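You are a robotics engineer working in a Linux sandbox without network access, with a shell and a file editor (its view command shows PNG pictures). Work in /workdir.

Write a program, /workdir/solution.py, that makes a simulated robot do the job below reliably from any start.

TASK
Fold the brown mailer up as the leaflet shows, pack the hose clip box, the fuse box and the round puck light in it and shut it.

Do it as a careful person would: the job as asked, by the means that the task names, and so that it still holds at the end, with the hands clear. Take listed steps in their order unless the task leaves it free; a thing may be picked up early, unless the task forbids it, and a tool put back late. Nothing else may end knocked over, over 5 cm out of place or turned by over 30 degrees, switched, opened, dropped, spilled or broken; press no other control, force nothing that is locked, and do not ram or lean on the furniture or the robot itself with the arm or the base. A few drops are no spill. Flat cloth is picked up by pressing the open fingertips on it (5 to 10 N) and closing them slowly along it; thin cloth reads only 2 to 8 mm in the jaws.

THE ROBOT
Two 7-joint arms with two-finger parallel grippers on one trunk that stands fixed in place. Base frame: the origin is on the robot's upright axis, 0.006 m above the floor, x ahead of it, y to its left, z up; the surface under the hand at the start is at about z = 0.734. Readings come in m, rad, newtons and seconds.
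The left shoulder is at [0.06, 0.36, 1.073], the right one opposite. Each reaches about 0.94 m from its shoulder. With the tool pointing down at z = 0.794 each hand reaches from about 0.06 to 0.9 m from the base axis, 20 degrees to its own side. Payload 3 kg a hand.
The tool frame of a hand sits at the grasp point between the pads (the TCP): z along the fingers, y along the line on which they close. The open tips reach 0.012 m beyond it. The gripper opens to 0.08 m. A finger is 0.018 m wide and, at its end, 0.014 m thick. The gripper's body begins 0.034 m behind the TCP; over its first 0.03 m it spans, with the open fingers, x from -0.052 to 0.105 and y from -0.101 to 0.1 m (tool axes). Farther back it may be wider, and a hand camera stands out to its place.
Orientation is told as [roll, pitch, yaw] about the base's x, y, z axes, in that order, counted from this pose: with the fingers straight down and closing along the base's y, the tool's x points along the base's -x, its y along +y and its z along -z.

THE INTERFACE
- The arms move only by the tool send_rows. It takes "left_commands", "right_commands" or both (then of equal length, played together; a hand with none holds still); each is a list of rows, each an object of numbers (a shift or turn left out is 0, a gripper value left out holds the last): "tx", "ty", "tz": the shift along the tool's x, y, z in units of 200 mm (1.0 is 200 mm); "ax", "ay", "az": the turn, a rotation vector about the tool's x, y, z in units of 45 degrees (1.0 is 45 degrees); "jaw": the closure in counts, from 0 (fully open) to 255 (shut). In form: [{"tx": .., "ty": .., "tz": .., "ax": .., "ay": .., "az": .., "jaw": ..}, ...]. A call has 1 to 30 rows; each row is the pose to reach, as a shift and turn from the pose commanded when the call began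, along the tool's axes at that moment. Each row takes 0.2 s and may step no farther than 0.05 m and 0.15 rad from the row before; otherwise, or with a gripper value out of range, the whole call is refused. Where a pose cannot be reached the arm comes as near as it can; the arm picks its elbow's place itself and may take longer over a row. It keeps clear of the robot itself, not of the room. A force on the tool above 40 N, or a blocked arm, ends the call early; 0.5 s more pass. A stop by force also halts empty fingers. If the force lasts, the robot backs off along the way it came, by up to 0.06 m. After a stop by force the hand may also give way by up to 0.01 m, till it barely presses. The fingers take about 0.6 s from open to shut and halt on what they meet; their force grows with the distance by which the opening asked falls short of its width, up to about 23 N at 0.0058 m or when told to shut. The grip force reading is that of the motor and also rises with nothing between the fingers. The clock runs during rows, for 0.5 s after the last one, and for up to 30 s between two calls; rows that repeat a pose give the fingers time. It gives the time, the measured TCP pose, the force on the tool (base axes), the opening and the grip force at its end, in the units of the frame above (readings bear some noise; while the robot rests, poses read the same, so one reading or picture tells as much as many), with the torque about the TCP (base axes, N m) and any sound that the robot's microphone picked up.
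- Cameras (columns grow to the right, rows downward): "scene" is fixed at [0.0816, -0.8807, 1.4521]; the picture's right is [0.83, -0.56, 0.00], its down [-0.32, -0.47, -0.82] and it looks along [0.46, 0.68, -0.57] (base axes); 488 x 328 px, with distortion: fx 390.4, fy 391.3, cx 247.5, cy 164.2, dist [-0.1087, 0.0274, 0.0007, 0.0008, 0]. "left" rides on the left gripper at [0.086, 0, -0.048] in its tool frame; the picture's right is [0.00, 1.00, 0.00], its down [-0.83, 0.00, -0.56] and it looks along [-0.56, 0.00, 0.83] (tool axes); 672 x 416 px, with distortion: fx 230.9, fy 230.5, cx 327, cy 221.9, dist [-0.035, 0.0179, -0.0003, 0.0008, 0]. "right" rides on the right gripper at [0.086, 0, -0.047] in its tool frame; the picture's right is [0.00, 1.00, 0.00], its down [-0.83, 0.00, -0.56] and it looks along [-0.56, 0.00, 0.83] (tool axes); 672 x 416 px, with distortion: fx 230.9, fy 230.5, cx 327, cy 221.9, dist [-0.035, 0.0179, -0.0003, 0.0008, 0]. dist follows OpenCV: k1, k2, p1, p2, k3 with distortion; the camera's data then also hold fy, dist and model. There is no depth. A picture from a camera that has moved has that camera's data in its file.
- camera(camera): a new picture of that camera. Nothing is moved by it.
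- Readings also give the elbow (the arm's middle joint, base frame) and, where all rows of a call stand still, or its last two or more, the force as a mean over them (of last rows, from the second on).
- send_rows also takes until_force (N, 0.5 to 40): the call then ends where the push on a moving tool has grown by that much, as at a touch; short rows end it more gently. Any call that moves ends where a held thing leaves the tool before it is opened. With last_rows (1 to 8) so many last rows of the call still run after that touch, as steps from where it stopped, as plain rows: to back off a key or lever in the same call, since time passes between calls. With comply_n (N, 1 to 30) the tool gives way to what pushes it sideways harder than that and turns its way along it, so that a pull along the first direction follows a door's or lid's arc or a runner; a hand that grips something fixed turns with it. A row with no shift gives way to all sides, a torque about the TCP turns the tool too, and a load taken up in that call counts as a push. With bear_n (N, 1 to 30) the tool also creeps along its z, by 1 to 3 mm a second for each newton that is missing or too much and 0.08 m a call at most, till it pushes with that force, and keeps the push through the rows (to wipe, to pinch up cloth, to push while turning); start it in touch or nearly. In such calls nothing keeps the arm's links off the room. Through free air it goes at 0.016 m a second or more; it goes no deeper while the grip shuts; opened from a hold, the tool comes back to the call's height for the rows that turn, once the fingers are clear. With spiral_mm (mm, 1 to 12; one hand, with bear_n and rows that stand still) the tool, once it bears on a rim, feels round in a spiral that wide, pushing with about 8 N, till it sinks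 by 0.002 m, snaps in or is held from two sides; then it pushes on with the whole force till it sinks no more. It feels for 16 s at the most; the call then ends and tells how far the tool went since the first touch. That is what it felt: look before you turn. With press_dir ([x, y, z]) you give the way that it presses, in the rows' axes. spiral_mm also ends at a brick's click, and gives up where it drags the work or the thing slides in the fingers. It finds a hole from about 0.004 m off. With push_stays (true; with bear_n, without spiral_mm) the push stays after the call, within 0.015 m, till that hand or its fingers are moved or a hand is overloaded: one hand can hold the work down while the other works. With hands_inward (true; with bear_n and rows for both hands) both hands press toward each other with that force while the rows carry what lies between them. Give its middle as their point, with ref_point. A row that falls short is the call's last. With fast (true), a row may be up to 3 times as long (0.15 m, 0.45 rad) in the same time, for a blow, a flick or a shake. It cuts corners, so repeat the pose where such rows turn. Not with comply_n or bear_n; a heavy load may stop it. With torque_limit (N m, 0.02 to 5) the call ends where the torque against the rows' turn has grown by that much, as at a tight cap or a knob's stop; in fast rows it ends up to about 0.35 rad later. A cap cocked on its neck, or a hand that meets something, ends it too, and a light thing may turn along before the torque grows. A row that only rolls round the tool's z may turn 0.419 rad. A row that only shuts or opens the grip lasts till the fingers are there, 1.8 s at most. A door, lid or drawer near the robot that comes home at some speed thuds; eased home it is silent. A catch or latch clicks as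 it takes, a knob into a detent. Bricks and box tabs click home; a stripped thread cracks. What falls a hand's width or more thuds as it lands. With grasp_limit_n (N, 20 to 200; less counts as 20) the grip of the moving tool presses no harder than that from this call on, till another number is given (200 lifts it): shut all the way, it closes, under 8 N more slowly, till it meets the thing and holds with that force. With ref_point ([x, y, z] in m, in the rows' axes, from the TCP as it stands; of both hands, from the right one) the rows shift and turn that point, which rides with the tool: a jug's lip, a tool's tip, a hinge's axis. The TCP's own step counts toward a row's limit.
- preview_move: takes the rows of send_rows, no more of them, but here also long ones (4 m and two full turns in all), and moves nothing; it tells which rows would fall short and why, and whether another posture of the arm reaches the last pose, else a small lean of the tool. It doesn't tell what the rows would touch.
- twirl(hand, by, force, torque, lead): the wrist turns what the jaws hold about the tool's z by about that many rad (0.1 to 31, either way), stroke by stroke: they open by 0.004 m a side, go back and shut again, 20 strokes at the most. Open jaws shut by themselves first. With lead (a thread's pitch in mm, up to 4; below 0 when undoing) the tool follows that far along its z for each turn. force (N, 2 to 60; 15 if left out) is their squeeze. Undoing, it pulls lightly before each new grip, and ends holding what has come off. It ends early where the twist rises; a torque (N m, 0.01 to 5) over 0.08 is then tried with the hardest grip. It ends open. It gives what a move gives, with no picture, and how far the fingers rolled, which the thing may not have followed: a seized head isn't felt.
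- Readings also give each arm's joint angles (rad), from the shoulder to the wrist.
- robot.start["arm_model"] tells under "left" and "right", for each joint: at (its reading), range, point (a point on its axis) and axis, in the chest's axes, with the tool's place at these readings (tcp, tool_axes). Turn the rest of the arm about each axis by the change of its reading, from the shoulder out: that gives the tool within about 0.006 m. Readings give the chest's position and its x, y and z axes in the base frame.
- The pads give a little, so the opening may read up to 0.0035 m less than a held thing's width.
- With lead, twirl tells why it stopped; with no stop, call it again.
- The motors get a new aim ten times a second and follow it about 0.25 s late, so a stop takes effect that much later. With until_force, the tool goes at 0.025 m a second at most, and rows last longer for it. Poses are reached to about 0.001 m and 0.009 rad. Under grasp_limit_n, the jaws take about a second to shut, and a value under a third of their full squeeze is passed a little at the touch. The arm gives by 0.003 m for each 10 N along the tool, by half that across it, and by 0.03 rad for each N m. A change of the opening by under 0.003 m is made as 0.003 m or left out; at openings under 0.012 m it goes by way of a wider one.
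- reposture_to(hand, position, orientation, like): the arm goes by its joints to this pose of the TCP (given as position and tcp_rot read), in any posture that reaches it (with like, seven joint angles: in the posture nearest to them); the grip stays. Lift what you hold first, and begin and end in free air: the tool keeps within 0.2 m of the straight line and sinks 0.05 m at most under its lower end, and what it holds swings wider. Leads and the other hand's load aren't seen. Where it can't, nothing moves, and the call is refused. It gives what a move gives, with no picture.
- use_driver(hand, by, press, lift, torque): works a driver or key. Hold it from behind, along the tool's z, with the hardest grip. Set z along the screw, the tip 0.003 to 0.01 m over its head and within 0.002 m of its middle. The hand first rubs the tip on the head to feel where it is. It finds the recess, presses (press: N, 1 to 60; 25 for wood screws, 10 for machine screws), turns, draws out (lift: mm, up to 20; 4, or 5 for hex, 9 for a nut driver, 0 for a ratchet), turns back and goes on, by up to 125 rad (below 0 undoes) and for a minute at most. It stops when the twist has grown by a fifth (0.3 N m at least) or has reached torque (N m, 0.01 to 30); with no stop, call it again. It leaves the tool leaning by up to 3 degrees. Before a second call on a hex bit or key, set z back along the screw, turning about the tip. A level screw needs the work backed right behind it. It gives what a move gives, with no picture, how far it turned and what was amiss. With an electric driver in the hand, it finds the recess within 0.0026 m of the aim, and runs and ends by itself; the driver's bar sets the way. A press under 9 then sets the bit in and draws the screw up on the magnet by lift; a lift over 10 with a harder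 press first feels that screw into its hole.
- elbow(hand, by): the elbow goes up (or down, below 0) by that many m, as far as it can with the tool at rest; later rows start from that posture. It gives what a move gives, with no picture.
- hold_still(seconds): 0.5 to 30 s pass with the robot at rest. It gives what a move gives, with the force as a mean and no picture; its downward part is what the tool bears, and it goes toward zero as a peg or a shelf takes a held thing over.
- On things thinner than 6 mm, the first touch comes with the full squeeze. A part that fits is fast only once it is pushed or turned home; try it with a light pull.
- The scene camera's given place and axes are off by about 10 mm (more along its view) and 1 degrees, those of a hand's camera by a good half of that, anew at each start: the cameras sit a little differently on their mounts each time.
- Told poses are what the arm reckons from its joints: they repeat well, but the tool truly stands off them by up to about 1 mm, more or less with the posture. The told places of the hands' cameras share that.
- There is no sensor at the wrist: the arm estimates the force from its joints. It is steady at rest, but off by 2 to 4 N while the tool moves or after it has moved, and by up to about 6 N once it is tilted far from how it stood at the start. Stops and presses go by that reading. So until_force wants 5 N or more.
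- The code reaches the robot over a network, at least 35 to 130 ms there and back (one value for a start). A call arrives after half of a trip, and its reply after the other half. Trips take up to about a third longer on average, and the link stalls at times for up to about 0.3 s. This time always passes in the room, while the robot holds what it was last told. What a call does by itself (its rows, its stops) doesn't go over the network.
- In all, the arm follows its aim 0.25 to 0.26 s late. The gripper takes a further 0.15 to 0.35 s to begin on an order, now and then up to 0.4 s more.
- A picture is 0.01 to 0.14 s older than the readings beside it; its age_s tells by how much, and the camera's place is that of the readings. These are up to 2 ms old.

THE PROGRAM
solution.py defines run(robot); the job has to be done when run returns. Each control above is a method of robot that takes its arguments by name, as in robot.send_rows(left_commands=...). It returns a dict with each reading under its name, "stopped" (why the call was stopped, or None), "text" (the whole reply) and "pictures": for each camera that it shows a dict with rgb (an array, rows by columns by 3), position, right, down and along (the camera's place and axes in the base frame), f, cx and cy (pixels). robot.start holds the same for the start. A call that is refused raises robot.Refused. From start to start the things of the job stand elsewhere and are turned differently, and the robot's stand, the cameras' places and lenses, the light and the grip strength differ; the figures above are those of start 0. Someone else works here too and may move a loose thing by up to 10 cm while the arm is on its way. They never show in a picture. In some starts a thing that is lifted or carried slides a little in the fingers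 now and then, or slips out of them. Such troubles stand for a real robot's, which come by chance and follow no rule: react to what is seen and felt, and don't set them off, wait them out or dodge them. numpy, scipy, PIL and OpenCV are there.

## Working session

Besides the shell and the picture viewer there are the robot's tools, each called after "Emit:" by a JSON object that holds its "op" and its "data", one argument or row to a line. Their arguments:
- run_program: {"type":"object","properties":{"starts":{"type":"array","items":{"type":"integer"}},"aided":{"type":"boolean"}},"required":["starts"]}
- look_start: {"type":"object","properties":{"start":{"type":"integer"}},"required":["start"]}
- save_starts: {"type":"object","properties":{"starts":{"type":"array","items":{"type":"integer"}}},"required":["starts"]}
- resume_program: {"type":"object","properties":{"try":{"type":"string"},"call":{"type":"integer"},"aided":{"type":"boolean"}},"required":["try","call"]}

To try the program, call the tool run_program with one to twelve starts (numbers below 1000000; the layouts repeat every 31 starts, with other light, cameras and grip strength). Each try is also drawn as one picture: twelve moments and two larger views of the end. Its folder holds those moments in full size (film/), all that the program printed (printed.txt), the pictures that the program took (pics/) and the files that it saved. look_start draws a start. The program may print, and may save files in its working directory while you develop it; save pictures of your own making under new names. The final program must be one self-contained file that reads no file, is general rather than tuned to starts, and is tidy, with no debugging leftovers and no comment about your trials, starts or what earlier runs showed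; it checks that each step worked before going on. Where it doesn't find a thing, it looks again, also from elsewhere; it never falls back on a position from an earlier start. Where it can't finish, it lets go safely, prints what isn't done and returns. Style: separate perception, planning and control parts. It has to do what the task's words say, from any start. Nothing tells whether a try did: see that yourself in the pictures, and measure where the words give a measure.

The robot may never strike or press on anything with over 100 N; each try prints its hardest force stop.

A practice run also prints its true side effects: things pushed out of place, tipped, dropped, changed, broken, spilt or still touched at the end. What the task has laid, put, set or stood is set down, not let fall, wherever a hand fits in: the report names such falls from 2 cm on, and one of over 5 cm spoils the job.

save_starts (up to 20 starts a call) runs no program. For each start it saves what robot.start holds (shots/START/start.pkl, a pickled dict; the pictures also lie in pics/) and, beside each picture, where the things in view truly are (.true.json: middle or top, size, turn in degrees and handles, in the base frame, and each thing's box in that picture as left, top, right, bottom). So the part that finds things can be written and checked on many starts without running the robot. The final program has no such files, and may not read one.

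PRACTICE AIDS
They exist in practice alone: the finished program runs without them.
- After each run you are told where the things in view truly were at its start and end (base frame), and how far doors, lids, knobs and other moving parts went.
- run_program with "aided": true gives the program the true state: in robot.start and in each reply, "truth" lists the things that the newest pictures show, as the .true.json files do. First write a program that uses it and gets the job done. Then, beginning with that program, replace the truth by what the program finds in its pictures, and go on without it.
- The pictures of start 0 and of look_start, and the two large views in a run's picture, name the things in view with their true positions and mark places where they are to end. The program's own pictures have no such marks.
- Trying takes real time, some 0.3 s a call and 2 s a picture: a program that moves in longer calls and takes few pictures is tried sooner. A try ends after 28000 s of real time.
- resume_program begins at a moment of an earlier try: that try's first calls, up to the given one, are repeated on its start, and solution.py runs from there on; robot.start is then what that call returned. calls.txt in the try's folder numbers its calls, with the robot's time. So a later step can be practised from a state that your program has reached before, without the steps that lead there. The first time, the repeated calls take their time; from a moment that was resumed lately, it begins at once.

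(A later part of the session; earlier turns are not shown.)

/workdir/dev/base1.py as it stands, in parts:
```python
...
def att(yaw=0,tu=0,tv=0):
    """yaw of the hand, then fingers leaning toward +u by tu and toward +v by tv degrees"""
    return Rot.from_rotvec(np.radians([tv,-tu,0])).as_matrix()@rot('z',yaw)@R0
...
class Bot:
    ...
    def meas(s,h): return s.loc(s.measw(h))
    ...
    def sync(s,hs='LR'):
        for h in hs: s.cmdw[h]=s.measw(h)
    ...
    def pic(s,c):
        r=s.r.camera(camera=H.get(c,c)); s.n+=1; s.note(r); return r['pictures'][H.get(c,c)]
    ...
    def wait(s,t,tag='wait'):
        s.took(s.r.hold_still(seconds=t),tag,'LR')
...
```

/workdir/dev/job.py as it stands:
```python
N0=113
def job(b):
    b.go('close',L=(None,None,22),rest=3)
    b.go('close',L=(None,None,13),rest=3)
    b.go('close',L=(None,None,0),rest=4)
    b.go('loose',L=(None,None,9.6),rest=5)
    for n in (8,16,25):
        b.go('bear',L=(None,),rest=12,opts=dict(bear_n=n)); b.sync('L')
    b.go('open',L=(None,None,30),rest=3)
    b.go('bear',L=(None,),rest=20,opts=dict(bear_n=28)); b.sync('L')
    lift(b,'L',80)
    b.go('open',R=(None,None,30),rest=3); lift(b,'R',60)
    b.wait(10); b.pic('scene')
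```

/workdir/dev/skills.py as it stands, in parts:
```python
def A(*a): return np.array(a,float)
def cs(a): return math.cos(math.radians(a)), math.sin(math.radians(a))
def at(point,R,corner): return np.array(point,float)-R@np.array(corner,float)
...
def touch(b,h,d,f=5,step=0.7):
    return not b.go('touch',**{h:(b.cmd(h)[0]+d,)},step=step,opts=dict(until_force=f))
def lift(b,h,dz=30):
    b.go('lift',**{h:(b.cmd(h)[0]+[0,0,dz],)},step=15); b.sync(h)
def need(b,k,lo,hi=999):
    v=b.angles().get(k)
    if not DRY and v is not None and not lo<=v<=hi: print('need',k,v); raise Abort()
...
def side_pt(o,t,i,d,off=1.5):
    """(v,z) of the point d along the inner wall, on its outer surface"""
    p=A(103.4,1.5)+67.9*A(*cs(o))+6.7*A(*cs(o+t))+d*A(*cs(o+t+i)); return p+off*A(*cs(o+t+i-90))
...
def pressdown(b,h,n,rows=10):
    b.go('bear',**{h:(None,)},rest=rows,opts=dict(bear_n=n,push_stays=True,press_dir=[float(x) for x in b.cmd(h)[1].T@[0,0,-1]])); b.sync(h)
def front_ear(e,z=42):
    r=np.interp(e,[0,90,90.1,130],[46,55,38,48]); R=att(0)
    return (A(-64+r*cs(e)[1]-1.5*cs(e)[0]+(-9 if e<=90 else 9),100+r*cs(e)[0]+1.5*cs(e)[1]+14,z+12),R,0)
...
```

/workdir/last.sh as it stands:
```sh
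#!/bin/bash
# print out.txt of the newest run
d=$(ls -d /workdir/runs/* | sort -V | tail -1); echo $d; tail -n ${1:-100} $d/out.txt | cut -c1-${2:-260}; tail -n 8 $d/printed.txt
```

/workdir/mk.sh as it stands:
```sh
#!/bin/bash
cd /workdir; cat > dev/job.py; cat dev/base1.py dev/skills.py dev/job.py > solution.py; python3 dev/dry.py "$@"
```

```bash
cd /workdir
cat >> dev/skills.py <<'E'
M=np.diag([1.,-1,1])
class Side:
    def __init__(s,b,sign): s.b=b; s.s=sign; s.h='L' if sign>0 else 'R'
    def m(s,w):
        w=tuple(w)+(None,None)
        if s.s>0: return w[:3]
        return (None if w[0] is None else M@A(*w[0]),None if w[1] is None else M@w[1]@M,w[2])
    def go(s,tag,W,**k): return s.b.go(tag,**{s.h:[s.m(w) for w in (W if isinstance(W,list) else [W])]},**k)
    def jaw(s,g,rest=4): return s.go('jaw%.1f'%g,(None,None,g),rest=rest)
    def bear(s,n,rows): s.go('bear',(None,),rest=rows,opts=dict(bear_n=n)); s.b.sync(s.h)
def back_ear(e,B=86):
    E=[-10,20,40,55,70,90,110,150]; f=lambda *y:np.interp(e,E,y)
    R=att(f(-96,-85,-70,-50,-28,-5,0,0),max(0,f(0,0,0,2,4,7,11,18)-(87-B)*.8),f(-25,-25,-22,-18,-12,-8,-6,-6)); r=f(46,46,46,46,44,42,42,43); h=f(21,21,27,33,41,46,47,47)
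    g=np.interp(e,[0,40],[64,26]); n=r*cs(e)[1]-1.5*cs(e)[0]
    p=A(64+h*cs(B)[0]-n*cs(B)[1],100+r*cs(e)[0]+1.5*cs(e)[1],1.5+h*cs(B)[1]+n*cs(B)[0])
    return (at(p,R,(-9,g/2,12)),R,g)
def hold_front(b,sign):
    S=Side(b,sign); Rh=att(-90,0,-15)
    S.go('hold',[([-66,95,125],Rh,40),([-65,78,54],)]); S.jaw(0)
def ears(b,sign,loose):
    S=Side(b,sign); Bf=lambda e:np.interp(e,[0,90,150],[84,76,66]) if loose else 88
    w=back_ear(-19,Bf(0))
    S.go('tobe',[(w[0]+[-40,90,90],w[1],w[2]),(w[0]+[0,50,0],),w])
    S.go('be',[back_ear(e,Bf(e)) for e in range(-10,151,10)],step=12,rstep=.149)
    b.wait(5)
    S.go('rel',[back_ear(e,Bf(150)) for e in (130,110,90,80)],step=15)
    lift(b,S.h,40)
    w=front_ear(-25)
    S.go('tofe',[([-20,130,110],att(0),0),(w[0]+[0,0,50],),w])
    S.go('fe',[front_ear(e) for e in [*range(-20,91,10),*range(92,153,10)]],step=12)
    b.wait(5)
    S.go('rel',[front_ear(e) for e in (140,120,100,92,90,75)],step=15)
def roll(b,sign):
    S=Side(b,sign); Rp=att(0); g=56; c=(0,-(g/2+14),12); u=-31; z0=0
    def W(p): return (at([u,p[0],z0+max(p[1],0)],Rp,c),Rp,g)
    def E(a,r,d=0): return W(A(175+r*cs(a)[0],r*cs(a)[1]-d))
    S.go('pre',[W((259,40)),W((259,5))])
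    touch(b,S.h,[0,0,-10]); z0=b.meas(S.h)[0][2]-12
    S.go('in',E(0,67),step=1.5)
    S.go('arc',[E(a,67+a/25) for a in range(3,49,3)],step=4); need(b,S.h+'i',10)
    S.go('rel',[W((240,42)),W((254,25)),W((254,1))],step=12)
    S.go('i',[E(a,69,8) for a in range(8,71,6)],step=8)
    u=-12
    S.go('i',[W(side_pt(0,8,i,d)) for i,d in ((70,60),(78,54),(86,47))],step=6); need(b,S.h+'i',60)
    S.go('o',[W(side_pt(o,9,84,47)) for o in range(5,46,8)],step=12)
    S.go('o',[W(side_pt(o,9,84,47)) for o in range(50,91,8)],step=12)
    S.go('down',[W(side_pt(90,10,i,d)) for i,d in ((95,49),(105,52),(115,55),(124,57))],step=8)
    S.go('pinch',[([u,105-gg/2,z0+43],None,gg) for gg in (44,38,32,26,20,14)],rest=3)
    S.go('open',([u,99,z0+42],None,38),rest=3); S.bear(27,20); lift(b,S.h,13)
    S.go('pinch',[([u,min(100,105-gg/2),z0+42],None,gg) for gg in (26,18,12,0)],rest=3)
    for gg in (9.6,10.2,9):
        S.jaw(gg,5); S.bear(22,12)
        if 'click' in b.last['text']: break
    S.jaw(34); S.bear(26,12); lift(b,S.h,80)
E
./mk.sh 040 126 <<'E'
N0=126
def job(b):
    b.go('away',R=([-80,-230,130],))
    hold_front(b,1); pressdown(b,'L',15); b.pic('right')
    ears(b,-1,False); roll(b,-1); b.pic('scene')
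E
```

```text
call 12 ears:fe: hands 7 Lblock-Rbody row 18
dry: calls 39 time 76
```

Emit:
{"op": "resume_program", "data": {
  "try": "040_start8",
  "call": 126,
  "aided": true
}}

```text
start 8: the program ran to its end; ended at 416 s after 39 calls; force stops 0; side effects: parcel front is still touched; picture: runs/041_start8/film.png
truly, at the start (base frame, m): brown mailer middle [0.459, 0.024, 0.746], turned -94.0 degrees; hose clip box middle [0.568, -0.336, 0.754], turned -102.0 degrees; brown mailer inside top [0.463, 0.024, 0.747], turned -94.0 degrees; fuse box middle [0.518, 0.345, 0.753], turned -89.0 degrees; round puck light middle [0.598, 0.283, 0.753], turned -36.0 degrees; brown mailer right wall top middle [0.447, -0.15, 0.746], turned to 0.0 degrees (shut 90.0, open 0.0); brown mailer right inner wall middle [0.445, -0.187, 0.746], turned to 0.0 degrees (shut 90.0, open 0.0); brown mailer right back ear middle [0.547, -0.11, 0.746], turned to 0.0 degrees (shut 90.0, open 0.0); brown mailer right outer wall middle [0.45, -0.113, 0.746], turned to 0.0 degrees (shut 90.0, open 0.0); brown mailer left inner wall middle [0.473, 0.236, 0.746], turned to 0.0 degrees (shut 90.0, open 0.0); brown mailer right lid wing middle [0.646, -0.106, 0.746], turned to 0.0 degrees (shut 90.0, open 0.0); brown mailer left wall top middle [0.47, 0.199, 0.746], turned to 0.0 degrees (shut 90.0, open 0.0); brown mailer right front ear middle [0.354, -0.098, 0.746], turned to -0.0 degrees (shut 90.0, open 0.0); brown mailer left back ear middle [0.564, 0.147, 0.746], turned to 0.0 degrees (shut 90.0, open 0.0); brown mailer left outer wall middle [0.468, 0.162, 0.746], turned to 0.0 degrees (shut 90.0, open 0.0); brown mailer back wall middle [0.557,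 0.018, 0.746], turned to -0.0 degrees (shut 90.0, open 0.0)
truly, at the end (base frame, m): brown mailer middle [0.544, -0.003, 0.746], turned -90.0 degrees; hose clip box middle [0.568, -0.336, 0.754], turned -102.0 degrees; brown mailer inside top [0.548, -0.003, 0.748], turned -90.0 degrees; fuse box middle [0.608, 0.383, 0.753], turned -90.0 degrees; round puck light middle [0.598, 0.283, 0.753], turned -36.0 degrees; brown mailer right wall top middle [0.544, -0.103, 0.814], turned to 88.2 degrees (shut 90.0, open 0.0); brown mailer left front ear middle [0.508, 0.097, 0.779], turned to 89.6 degrees (shut 90.0, open 0.0); brown mailer left inner wall middle [0.543, 0.094, 0.781], turned to 91.3 degrees (shut 90.0, open 0.0); brown mailer right inner wall middle [0.544, -0.099, 0.781], turned to 91.2 degrees (shut 90.0, open 0.0); brown mailer right outer wall middle [0.544, -0.106, 0.78], turned to 89.6 degrees (shut 90.0, open 0.0); brown mailer left outer wall middle [0.543, 0.101, 0.78], turned to 89.6 degrees (shut 90.0, open 0.0); brown mailer left wall top middle [0.543, 0.098, 0.814], turned to 88.1 degrees (shut 90.0, open 0.0); brown mailer right front ear middle [0.508, -0.103, 0.779], turned to 89.6 degrees (shut 90.0, open 0.0); brown mailer front wall middle [0.479, -0.003, 0.78], turned to 89.5 degrees (shut 90.0, open 0.0); brown mailer right back ear middle [0.58, -0.103, 0.779], turned to 89.6 degrees (shut 90.0, open 0.0); brown mailer right lid wing middle [0.61, -0.12, 0.877], turned to 0.1 degrees (shut 90.0, open 0.0)
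truly, parts that move: brown mailer right wall top turns from 90 (shut) to 0 (open) degrees: 0 at the start, -0.1 to 91.1 on the way, 88.2 at the end; brown mailer right inner wall turns from 90 (shut) to 0 (open) degrees: 0 at the start, 0 to 129 on the way, 91.2 at the end; brown mailer right back ear turns from 90 (shut) to 0 (open) degrees: 0 at the start, -8.6 to 146.5 on the way, 89.6 at the end; brown mailer right outer wall turns from 90 (shut) to 0 (open) degrees: 0 at the start, 0 to 90.5 on the way, 89.6 at the end; brown mailer left inner wall turns from 90 (shut) to 0 (open) degrees: 0 at the start, 0 to 103.4 on the way, 91.3 at the end; brown mailer right lid wing turns from 90 (shut) to 0 (open) degrees: 0 at the start, 0 to 0.1 on the way, 0.1 at the end; brown mailer left wall top turns from 90 (shut) to 0 (open) degrees: 0 at the start, 0 to 91 on the way, 88.1 at the end; brown mailer right front ear turns from 90 (shut) to 0 (open) degrees: -0 at the start, -10.5 to 152.2 on the way, 89.6 at the end
```

```bash
cd /workdir && ./last.sh | sed 's/ L[fboti]e*=[-0-9.]*//g'
```

```text
/workdir/runs/041_start8
[127] away R(-81 -229 130.8) F(-1 1 -1) g29.8 |M -0 0 2 y0 t0| B=88 F=90 Rfe=-10
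[128] hold L(-65 78 53.7) F(2 1 1) g39.6 |M -0 0 2 y0 t0| B=88 F=90 Rfe=-10
[129] jaw0.0 L(-65 78 53.9) F(1 1 1) g2.9 |M -1 0 2 y0 t0| B=88 F=90 Rfe=-10
[130] bear L(-64 78 53.6) F(-3 2 14) g2.9 |M -1 0 2 y0 t0| B=88 F=90 Rfe=-10
[132] tobe R(50 -159 27.8) F(-2 0 -1) g63.8 |M -0 0 2 y0 t0| F=90 Rbe=-9
[133] be R(30 -52 59.8) F(-2 -0 -1) g26.2 |M 2 1 2 y1 t0| B=88 F=90 Rbe=146
[134] wait L(-64 78 53.1) F(-3 -1 15) g2.9 R(29 -52 59.6) F(-2 -0 -1) g26.2 |M 2 1 2 y1 t0| B=88 F=90 Rbe=146
[135] rel R(9 -101 59.1) F(-0 3 -0) g26.2 |M 1 0 2 y0 t0| F=90 Rbe=85 Rfe=-10
[136] lift R(9 -101 99.0) F(-2 2 -2) g26.2 |M 1 0 2 y0 t0| F=90 Rbe=85 Rfe=-10
[137] tofe R(-94 -155 53.8) F(-2 2 2) g0.0 |M 1 0 2 y0 t0| F=90 Rbe=85 Rfe=-10
[138] fe R(-31 -72 54.2) F(1 1 -2) g0.0 |M 1 0 2 y0 t0| B=88 F=90 Rbe=85 Rfe=152
[139] wait L(-63 78 52.4) F(-1 -1 15) g2.9 R(-31 -72 54.4) F(1 1 -1) g0.0 |M 1 0 2 y0 t0| B=88 F=90 Rbe=85 Rfe=151
[140] rel R(-22 -129 53.9) F(-3 1 1) g0.0 |M 1 0 2 y0 t0| F=90 Rbe=85 Rfe=88
[141] pre R(-31 -301 16.9) F(-1 2 0) g55.9 |M 2 0 2 y0 t0| B=88 F=90
[142] touch R(-32 -301 13.6) F(0 0 1) g55.9 |M 2 1 2 y0 t0| B=88 F=90 stopped in row 9 (right hand): TOUCH
[143] in R(-30 -288 13.4) F(1 -8 1) g54.7 |M 2 1 2 y0 t0| B=88 F=90
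[144] arc R(-30 -265 65.4) F(-1 -6 3) g55.2 |M 2 1 2 y0 t0| B=88 F=90 Rfe=88 Ri=31.1 Rt=16.2
[145] rel R(-31 -296 14.5) F(-1 2 0) g55.9 |M 2 1 2 y0 t0| B=88 F=90 Ri=10.9 Rt=2.5
[146] i R(-31 -243 70.1) F(-2 0 0) g55.6 |M 2 1 2 y0 t0| B=88 F=90 Rfe=88 Ri=50.5 Ro=3.1 Rt=16.7
[147] i R(-12 -217 65.7) F(-3 -0 8) g55.8 |M 4 2 2 y1 t0| F=89 Rbe=85 Rfe=88 Ri=85.7 Rt=7.6
[148] o R(-12 -163 100.9) F(-2 -1 1) g55.7 |M 3 2 2 y1 t0| F=89 Rfe=88 Ri=84.2 Ro=38.5 Rt=13.7
[149] o R(-12 -97 88.8) F(-1 -0 2) g55.8 |M 3 2 2 y1 t0| F=89 Rbe=89 Rfe=89 Ri=87.7 Ro=80.6 Rt=13.3
[150] down R(-12 -99 53.4) F(-0 3 -0) g56.3 |M 2 0 2 y0 t0| F=89 Rbe=89 Rfe=90 Ri=129.0 Ro=88.3 Rt=12.2
[151] pinch R(-12 -97 43.9) F(-2 4 -0) g10.7 |M 2 2 2 y0 t0| F=89 Rbe=90 Rfe=90 Ri=126.7 Ro=90.5 Rt=48.8 stopped in row 8 (right hand): the held thing left the tool; the commanded pose is now the measured one
[152] open R(-12 -99 43.8) F(-2 3 0) g38.5 |M 2 1 2 y0 t0| F=90 Rbe=90 Rfe=90 Ri=123.0 Ro=89.6 Rt=36.1
[153] bear R(-11 -96 37.8) F(-9 2 25) g38.4 |M 2 1 2 y0 t0| F=90 Rbe=90 Rfe=90 Ri=67.4 Ro=89.0 Rt=91.1
[154] lift R(-12 -98 39.5) F(-1 2 0) g38.5 |M 2 1 2 y0 t0| F=90 Rbe=90 Rfe=90 Ri=83.7 Ro=88.7 Rt=77.6
[155] pinch R(-13 -99 43.0) F(1 7 0) g9.1 |M 2 1 2 y0 t0| F=90 Rbe=90 Rfe=90 Ri=111.6 Ro=90.0 Rt=68.4
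[156] jaw9.6 R(-12 -99 43.2) F(-1 6 1) g10.6 |M 2 0 2 y0 t0| F=90 Rbe=90 Rfe=90 Ri=109.5 Ro=89.9 Rt=69.2
[157] bear R(-11 -99 39.7) F(-7 0 20) g10.4 |M 2 0 2 y0 t0| F=89 Rbe=90 Rfe=90 Ri=109.2 Ro=90.0 Rt=69.5
[158] jaw10.2 R(-11 -99 39.7) F(-8 -1 22) g10.4 |M 2 0 2 y0 t0| F=89 Rbe=90 Rfe=90 Ri=109.1 Ro=90.0 Rt=69.5
[159] bear R(-11 -99 39.7) F(-7 0 22) g10.4 |M 2 0 2 y0 t0| F=89 Rbe=90 Rfe=90 Ri=109.2 Ro=89.9 Rt=69.4
[160] jaw9.0 R(-11 -99 39.7) F(-8 -1 23) g9.8 |M 2 0 2 y0 t0| F=89 Rbe=90 Rfe=90 Ri=109.3 Ro=89.9 Rt=69.4
[161] bear R(-11 -99 39.7) F(-8 -0 22) g9.8 |M 2 0 2 y0 t0| F=89 Rbe=90 Rfe=90 Ri=109.5 Ro=89.9 Rt=69.3
[162] jaw34.0 R(-11 -100 40.3) F(-1 2 1) g34.2 |M 2 0 2 y0 t0| F=89 Rbe=90 Rfe=90 Ri=106.6 Ro=89.8 Rt=72.6
[163] bear R(-10 -98 37.7) F(-8 -1 24) g34.2 |M 3 0 2 y0 t0| F=89 Rbe=90 Rfe=90 Ri=91.1 Ro=90.4 Rt=89.2 heard: click, click
[164] lift R(-10 -99 105.3) F(-0 3 -0) g34.2 |M 3 0 2 y0 t0| F=90 Rbe=90 Rfe=90 Ri=91.2 Ro=89.6 Rt=88.2
```

```bash
cd /workdir && cat mk.sh last.sh && cat dev/base1.py
```

```text
#!/bin/bash
cd /workdir; cat > dev/job.py; cat dev/base1.py dev/skills.py dev/job.py > solution.py; python3 dev/dry.py "$@"
#!/bin/bash
# print out.txt of the newest run
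d=$(ls -d /workdir/runs/* | sort -V | tail -1); echo $d; tail -n ${1:-100} $d/out.txt | cut -c1-${2:-260}; tail -n 8 $d/printed.txt
import math, time, pickle
import numpy as np
import cv2
from scipy.spatial.transform import Rotation as Rot
_LOG=open('out.txt','w')
def print(*a):
    _LOG.write(' '.join(map(str,a))+'\n'); _LOG.flush()
np.set_printoptions(precision=1,suppress=True,linewidth=200)
R0 = np.diag([-1.0, 1.0, -1.0])
def rpy2R(r): return Rot.from_euler('xyz', r).as_matrix() @ R0
def R2rpy(R): return Rot.from_matrix(R @ R0.T).as_euler('xyz')
def rot(ax,deg): return Rot.from_euler(ax,deg,degrees=True).as_matrix()
def att(yaw=0,tu=0,tv=0):
    """yaw of the hand, then fingers leaning toward +u by tu and toward +v by tv degrees"""
    return Rot.from_rotvec(np.radians([tv,-tu,0])).as_matrix()@rot('z',yaw)@R0
def counts(gap): return float(np.clip(255*(1-gap/80),0,255))
H={'L':'left','R':'right'}
SH={'front wall':'F','back wall':'B','lid':'lid','tuck flap':'tuck'}
for s in ('left','right'):
    for a,b in {'front ear':'fe','back ear':'be','outer wall':'o','wall top':'t','inner wall':'i','lid wing':'w'}.items(): SH[s+' '+a]=s[0].upper()+b
DRY=False
class Abort(Exception): pass
class Bot:
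    """poses in mm in the work frame"""
    def __init__(s, robot):
        s.r=robot; s.last=robot.start; s.O=np.zeros(3); s.Q=np.eye(3); s.n=0; s.log=[]
        s.cmdw={h:s.measw(h) for h in 'LR'}; s.truth={}; s.note(robot.start); s.quiet=False
    def note(s,r):
        s.truth={t['name']:t for t in r.get('truth',[])}
    def frame(s):
        m=s.truth['brown mailer']; s.O=np.array([*m['centre'][:2],m['foot_top_z'][0]]); s.Q=rot('z',m['yaw']+90)
        P=[(0,0)]; X=[m['centre'][:2]]
        for n,t in s.truth.items():
            if 'now' not in t: continue
            k=SH[n[13:]]
            for q in [t['pivot'],t['centre']]:
                l=s.Q.T@(np.array(q)-s.O)
                if k in ('F','B','lid','tuck'): P.append((l[0],0)); X.append(q[:2])
                elif k[1:] in ('o','t','i'): P.append((0,l[1])); X.append(q[:2])
        P=np.array(P); X=np.array(X); a=P-P.mean(0); c=X-X.mean(0)
        s.Q=rot('z',math.degrees(math.atan2((a[:,0]*c[:,1]-a[:,1]*c[:,0]).sum(),(a*c).sum()))); s.O[:2]=X.mean(0)-s.Q[:2,:2]@P.mean(0)
    def measw(s,h): return np.array(s.last[H[h]+'_position']), rpy2R(s.last[H[h]+'_tcp_rot'])
    def loc(s,pR): return s.Q.T@(pR[0]-s.O)*1000, s.Q.T@pR[1]
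    def wor(s,p,R): return s.O+s.Q@np.array(p,float)/1000, s.Q@R
    def meas(s,h): return s.loc(s.measw(h))
    def cmd(s,h): return s.loc(s.cmdw[h])
    def force(s,h): return s.Q.T@np.array(s.last.get(H[h]+'_mean force',s.last[H[h]+'_wrist_force']))
    def sync(s,hs='LR'):
        for h in hs: s.cmdw[h]=s.measw(h)
    def angles(s): return {SH[n[13:]]:t['now'] for n,t in s.truth.items() if 'now' in t}
    def show(s,tag='',hs='LR'):
        o=f'[{s.n}] {tag}'
        for h in hs:
            o+=' %s(%.0f %.0f %.1f) F(%.0f %.0f %.0f) g%.1f'%(h,*s.meas(h)[0],*s.force(h),s.last[H[h]+"_finger_gap"]*1000)
        m=s.truth.get('brown mailer')
        if m:
            p=s.Q.T@(np.array(m['centre'])-s.O)*1000; yw=(m['yaw']+90-math.degrees(math.atan2(s.Q[1,0],s.Q[0,0]))+180)%360-180
            o+=f' |M {p[0]:.0f} {p[1]:.0f} {p[2]:.0f} y{yw:.0f} t{m["tilt"]}|'
        o+=' '+' '.join(f'{k}={v:.{1 if k[1:] in ("o","t","i") else 0}f}' for k,v in sorted(s.angles().items()) if abs(v)>0.9)
        ex=[l for l in s.last['text'].split('\n') if not l.startswith(('t:','left_','right_','chest','left joints','right joints','stops so far'))]
        print(o,*[e.replace('the force on the tool changed by as much as was asked; the commanded pose now lies on the row\'s line, as far along as the tool got','TOUCH') for e in ex])
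    def pic(s,c):
        r=s.r.camera(camera=H.get(c,c)); s.n+=1; s.note(r); return r['pictures'][H.get(c,c)]
    def took(s,r,tag,hs):
        s.last=r; s.n+=1; s.note(r)
        s.log.append({'n':s.n,'tag':tag,**{k:v for k,v in r.items() if k!='pictures'}})
        if not s.quiet or r['stopped']: s.show(tag,hs)
    def wait(s,t,tag='wait'):
        s.took(s.r.hold_still(seconds=t),tag,'LR')
    def go(s, tag='', step=40, rstep=0.13, rest=0, opts={}, **T):
        """T: hand -> list of waypoints (p, R or None, gap or None); lists of two hands go leg by leg together"""
        T={h:(w if isinstance(w,list) else [w]) for h,w in T.items()}
        P={h:[] for h in T}; cur={h:s.cmd(h) for h in T}
        for k in range(max(map(len,T.values()))):
            n=1; seg={}
            for h,W in T.items():
                w=tuple(W[min(k,len(W)-1)])+(None,None)
                p=cur[h][0] if w[0] is None else np.array(w[0],float); R=cur[h][1] if w[1] is None else w[1]
                rv=Rot.from_matrix(cur[h][1].T@R).as_rotvec(); seg[h]=(p,R,rv,w[2])
                n=max(n,math.ceil(np.linalg.norm(p-cur[h][0])/step),math.ceil(np.linalg.norm(rv)/rstep))
            for h,(p,R,rv,g) in seg.items():
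                p0,Rc=cur[h]
                P[h]+=[(*s.wor(p0+(p-p0)*i/n, Rc@Rot.from_rotvec(rv*i/n).as_matrix()),g) for i in range(1,n+1)]
                cur[h]=(p,R)
        for h in P: P[h]+=[P[h][-1]]*rest
        n=len(P[h])
        for a in range(0,n,30):
            kw={}
            for h in P:
                p0,Rc=s.cmdw[h]; rows=[]
                for p,R,g in P[h][a:a+30]:
                    t=Rc.T@(p-p0)/0.2; w=Rot.from_matrix(Rc.T@R).as_rotvec()/(math.pi/4)
                    row=dict(zip(['tx','ty','tz','ax','ay','az'],map(float,[*t,*w])))
                    if g is not None: row['jaw']=counts(g)
                    rows.append(row)
                kw[H[h]+'_commands']=rows
                s.cmdw[h]=P[h][a:a+30][-1][:2]
            s.took(s.r.send_rows(**kw,**opts),tag,''.join(P))
            far=[h for h in P if np.linalg.norm(s.meas(h)[0]-s.cmd(h)[0])>16]
            if s.last['stopped'] or far:
                s.sync(P if s.last['stopped'] else far)
                if ('until_force' not in opts and 'held thing' not in s.last['text']) or 'passed its limit' in s.last['text']: raise Abort()
                return False
        return True
    def save(s): pickle.dump((s.O,s.Q,s.log),open('log.pkl','wb'))
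```

```bash
cd /workdir && cat dev/skills.py
```

```text
def A(*a): return np.array(a,float)
def cs(a): return math.cos(math.radians(a)), math.sin(math.radians(a))
def at(point,R,corner): return np.array(point,float)-R@np.array(corner,float)
def press(b,h,n,rows=10):
    b.go('bear',**{h:(None,)},rest=rows,opts=dict(bear_n=n,push_stays=True)); b.sync(h)
def touch(b,h,d,f=5,step=0.7):
    return not b.go('touch',**{h:(b.cmd(h)[0]+d,)},step=step,opts=dict(until_force=f))
def lift(b,h,dz=30):
    b.go('lift',**{h:(b.cmd(h)[0]+[0,0,dz],)},step=15); b.sync(h)
def need(b,k,lo,hi=999):
    v=b.angles().get(k)
    if not DRY and v is not None and not lo<=v<=hi: print('need',k,v); raise Abort()
def run(robot):
    b=Bot(robot); b.n=globals().get('N0',0)
    if 'brown mailer' not in b.truth: b.pic('scene')
    b.frame()
    try: job(b)
    except Abort: print('ABORT')
    finally: b.save()
def side_pt(o,t,i,d,off=1.5):
    """(v,z) of the point d along the inner wall, on its outer surface"""
    p=A(103.4,1.5)+67.9*A(*cs(o))+6.7*A(*cs(o+t))+d*A(*cs(o+t+i)); return p+off*A(*cs(o+t+i-90))
def chain(B,lid,tuck,d):
    """(u,z) of the point d along back wall, lid and tuck, on the outer face"""
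    p=A(64,1.5); a=0
    for L,t in ((68,B),(124.7,lid),(999,tuck)):
        a+=t; k=min(d,L); p=p+k*A(*cs(a)); d-=k
        if d<=0: break
    return p+1.5*A(*cs(a-90))
def fold_front(b,top=148):
    Rh=att(180,-20); Rp=att(-90); c=(0,54*np.sign(Rp[0,1]),12)
    b.quiet=True
    b.go('pre',L=([-150,160,200],att(-45),80),R=([60,-200,200],att(90),80))
    b.go('pre',L=[([-195,-20,120],Rp),([-195,-20,18],)],R=[([32,-68,120],Rh),([32,-68,21],)])
    press(b,'R',20)
    touch(b,'L',[0,0,-10])
    z0=b.z0=b.meas('L')[0][2]-12
    def P(a,r,v=-20,dz=0): return (at([-64-r*cs(a)[0],v,z0+r*cs(a)[1]+dz],Rp,c),)
    b.go('in',L=P(0,67.5),step=2)
    b.go('in',L=P(0,61.5),step=1)
    b.go('arc',L=[P(a,61.5+a/25) for a in range(3,46,3)],step=4); need(b,'F',30)
    b.go('rel',L=P(40,80),step=5)
    v=92
    b.go('re',L=[P(8,80,v),P(15,67,v,-15)])
    b.quiet=False
    b.go('push',L=[P(a,67,v,-15) for a in range(20,91,10)]+[P(a,54,v,2) for a in np.linspace(100,top,6)],step=12)
    b.wait(6)
    b.go('rel',L=[P(a,58,v,2) for a in range(140,89,-10)]+[([-150,v,72],),([-150,v+40,130],)],step=15)
def pressdown(b,h,n,rows=10):
    b.go('bear',**{h:(None,)},rest=rows,opts=dict(bear_n=n,push_stays=True,press_dir=[float(x) for x in b.cmd(h)[1].T@[0,0,-1]])); b.sync(h)
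def front_ear(e,z=42):
    r=np.interp(e,[0,90,90.1,130],[46,55,38,48]); R=att(0)
    return (A(-64+r*cs(e)[1]-1.5*cs(e)[0]+(-9 if e<=90 else 9),100+r*cs(e)[0]+1.5*cs(e)[1]+14,z+12),R,0)
def back_ear(e,B=86):
    r=np.interp(e,[90,100],[48,42]); z=np.interp(e,[0,45,90,100],[30,32,40,44]); R=rot('z',np.clip(e,0,90))@att(-90,0,-28)
    p=A(64+z*math.tan(math.radians(90-B))-r*cs(e)[1]+1.5*cs(e)[0],100+r*cs(e)[0]+1.5*cs(e)[1],z)
    return (at(p,R,(-9 if e>90 else 0,-54,12)),R,80)
def carry(b,h,x,y,yaw=0):
    p,R=b.cmd(h); b.O=A(x,y,b.O[2]); b.Q=rot('z',yaw); b.go('carry',**{h:(p,R)},step=10,rstep=.05)
def back_ear(e,B=86,g=26):
    E=[0,20,40,55,70,90,110,150]; f=lambda *y:np.interp(e,E,y)
    yaw=f(-90,-85,-70,-50,-28,-5,0,0); R=att(yaw,f(0,0,0,3,6,10,13,20),f(-25,-25,-22,-18,-12,-8,-8,-8)); r=f(46,46,48,48,48,46,46,48); z=f(22,22,28,34,36,36,36,36)
    p=A(64+z*math.tan(math.radians(90-B))-r*cs(e)[1]+1.5*cs(e)[0],100+r*cs(e)[0]+1.5*cs(e)[1],z)
    return (at(p,R,(-9,g/2,12)),R,g)
def back_ear(e,B=86,g=26):
    E=[-10,20,40,55,70,90,110,145]; f=lambda *y:np.interp(e,E,y)
    yaw=f(-96,-85,-70,-50,-28,-5,0,0); R=att(yaw,f(0,0,0,2,4,7,11,17),f(-25,-25,-22,-18,-12,-8,-6,-6)); r=f(46,46,46,46,44,42,42,43); z=f(22,22,28,34,42,48,49,49)
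    p=A(64+z*math.tan(math.radians(90-B))-r*cs(e)[1]+1.5*cs(e)[0],100+r*cs(e)[0]+1.5*cs(e)[1],z)
    g=np.interp(e,[0,40],[64,26])
    return (at(p,R,(-9,g/2,12)),R,g)
M=np.diag([1.,-1,1])
class Side:
    def __init__(s,b,sign): s.b=b; s.s=sign; s.h='L' if sign>0 else 'R'
    def m(s,w):
        w=tuple(w)+(None,None)
        if s.s>0: return w[:3]
        return (None if w[0] is None else M@A(*w[0]),None if w[1] is None else M@w[1]@M,w[2])
    def go(s,tag,W,**k): return s.b.go(tag,**{s.h:[s.m(w) for w in (W if isinstance(W,list) else [W])]},**k)
    def jaw(s,g,rest=4): return s.go('jaw%.1f'%g,(None,None,g),rest=rest)
    def bear(s,n,rows): s.go('bear',(None,),rest=rows,opts=dict(bear_n=n)); s.b.sync(s.h)
def back_ear(e,B=86):
    E=[-10,20,40,55,70,90,110,150]; f=lambda *y:np.interp(e,E,y)
    R=att(f(-96,-85,-70,-50,-28,-5,0,0),max(0,f(0,0,0,2,4,7,11,18)-(87-B)*.8),f(-25,-25,-22,-18,-12,-8,-6,-6)); r=f(46,46,46,46,44,42,42,43); h=f(21,21,27,33,41,46,47,47)
    g=np.interp(e,[0,40],[64,26]); n=r*cs(e)[1]-1.5*cs(e)[0]
    p=A(64+h*cs(B)[0]-n*cs(B)[1],100+r*cs(e)[0]+1.5*cs(e)[1],1.5+h*cs(B)[1]+n*cs(B)[0])
    return (at(p,R,(-9,g/2,12)),R,g)
def hold_front(b,sign):
    S=Side(b,sign); Rh=att(-90,0,-15)
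    S.go('hold',[([-66,95,125],Rh,40),([-65,78,54],)]); S.jaw(0)
def ears(b,sign,loose):
    S=Side(b,sign); Bf=lambda e:np.interp(e,[0,90,150],[84,76,66]) if loose else 88
    w=back_ear(-19,Bf(0))
    S.go('tobe',[(w[0]+[-40,90,90],w[1],w[2]),(w[0]+[0,50,0],),w])
    S.go('be',[back_ear(e,Bf(e)) for e in range(-10,151,10)],step=12,rstep=.149)
    b.wait(5)
    S.go('rel',[back_ear(e,Bf(150)) for e in (130,110,90,80)],step=15)
    lift(b,S.h,40)
    w=front_ear(-25)
    S.go('tofe',[([-20,130,110],att(0),0),(w[0]+[0,0,50],),w])
    S.go('fe',[front_ear(e) for e in [*range(-20,91,10),*range(92,153,10)]],step=12)
    b.wait(5)
    S.go('rel',[front_ear(e) for e in (140,120,100,92,90,75)],step=15)
def roll(b,sign):
    S=Side(b,sign); Rp=att(0); g=56; c=(0,-(g/2+14),12); u=-31; z0=0
    def W(p): return (at([u,p[0],z0+max(p[1],0)],Rp,c),Rp,g)
    def E(a,r,d=0): return W(A(175+r*cs(a)[0],r*cs(a)[1]-d))
    S.go('pre',[W((259,40)),W((259,5))])
    touch(b,S.h,[0,0,-10]); z0=b.meas(S.h)[0][2]-12
    S.go('in',E(0,67),step=1.5)
    S.go('arc',[E(a,67+a/25) for a in range(3,49,3)],step=4); need(b,S.h+'i',10)
    S.go('rel',[W((240,42)),W((254,25)),W((254,1))],step=12)
    S.go('i',[E(a,69,8) for a in range(8,71,6)],step=8)
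    u=-12
    S.go('i',[W(side_pt(0,8,i,d)) for i,d in ((70,60),(78,54),(86,47))],step=6); need(b,S.h+'i',60)
    S.go('o',[W(side_pt(o,9,84,47)) for o in range(5,46,8)],step=12)
    S.go('o',[W(side_pt(o,9,84,47)) for o in range(50,91,8)],step=12)
    S.go('down',[W(side_pt(90,10,i,d)) for i,d in ((95,49),(105,52),(115,55),(124,57))],step=8)
    S.go('pinch',[([u,105-gg/2,z0+43],None,gg) for gg in (44,38,32,26,20,14)],rest=3)
    S.go('open',([u,99,z0+42],None,38),rest=3); S.bear(27,20); lift(b,S.h,13)
    S.go('pinch',[([u,min(100,105-gg/2),z0+42],None,gg) for gg in (26,18,12,0)],rest=3)
    for gg in (9.6,10.2,9):
        S.jaw(gg,5); S.bear(22,12)
        if 'click' in b.last['text']: break
    S.jaw(34); S.bear(26,12); lift(b,S.h,80)
```

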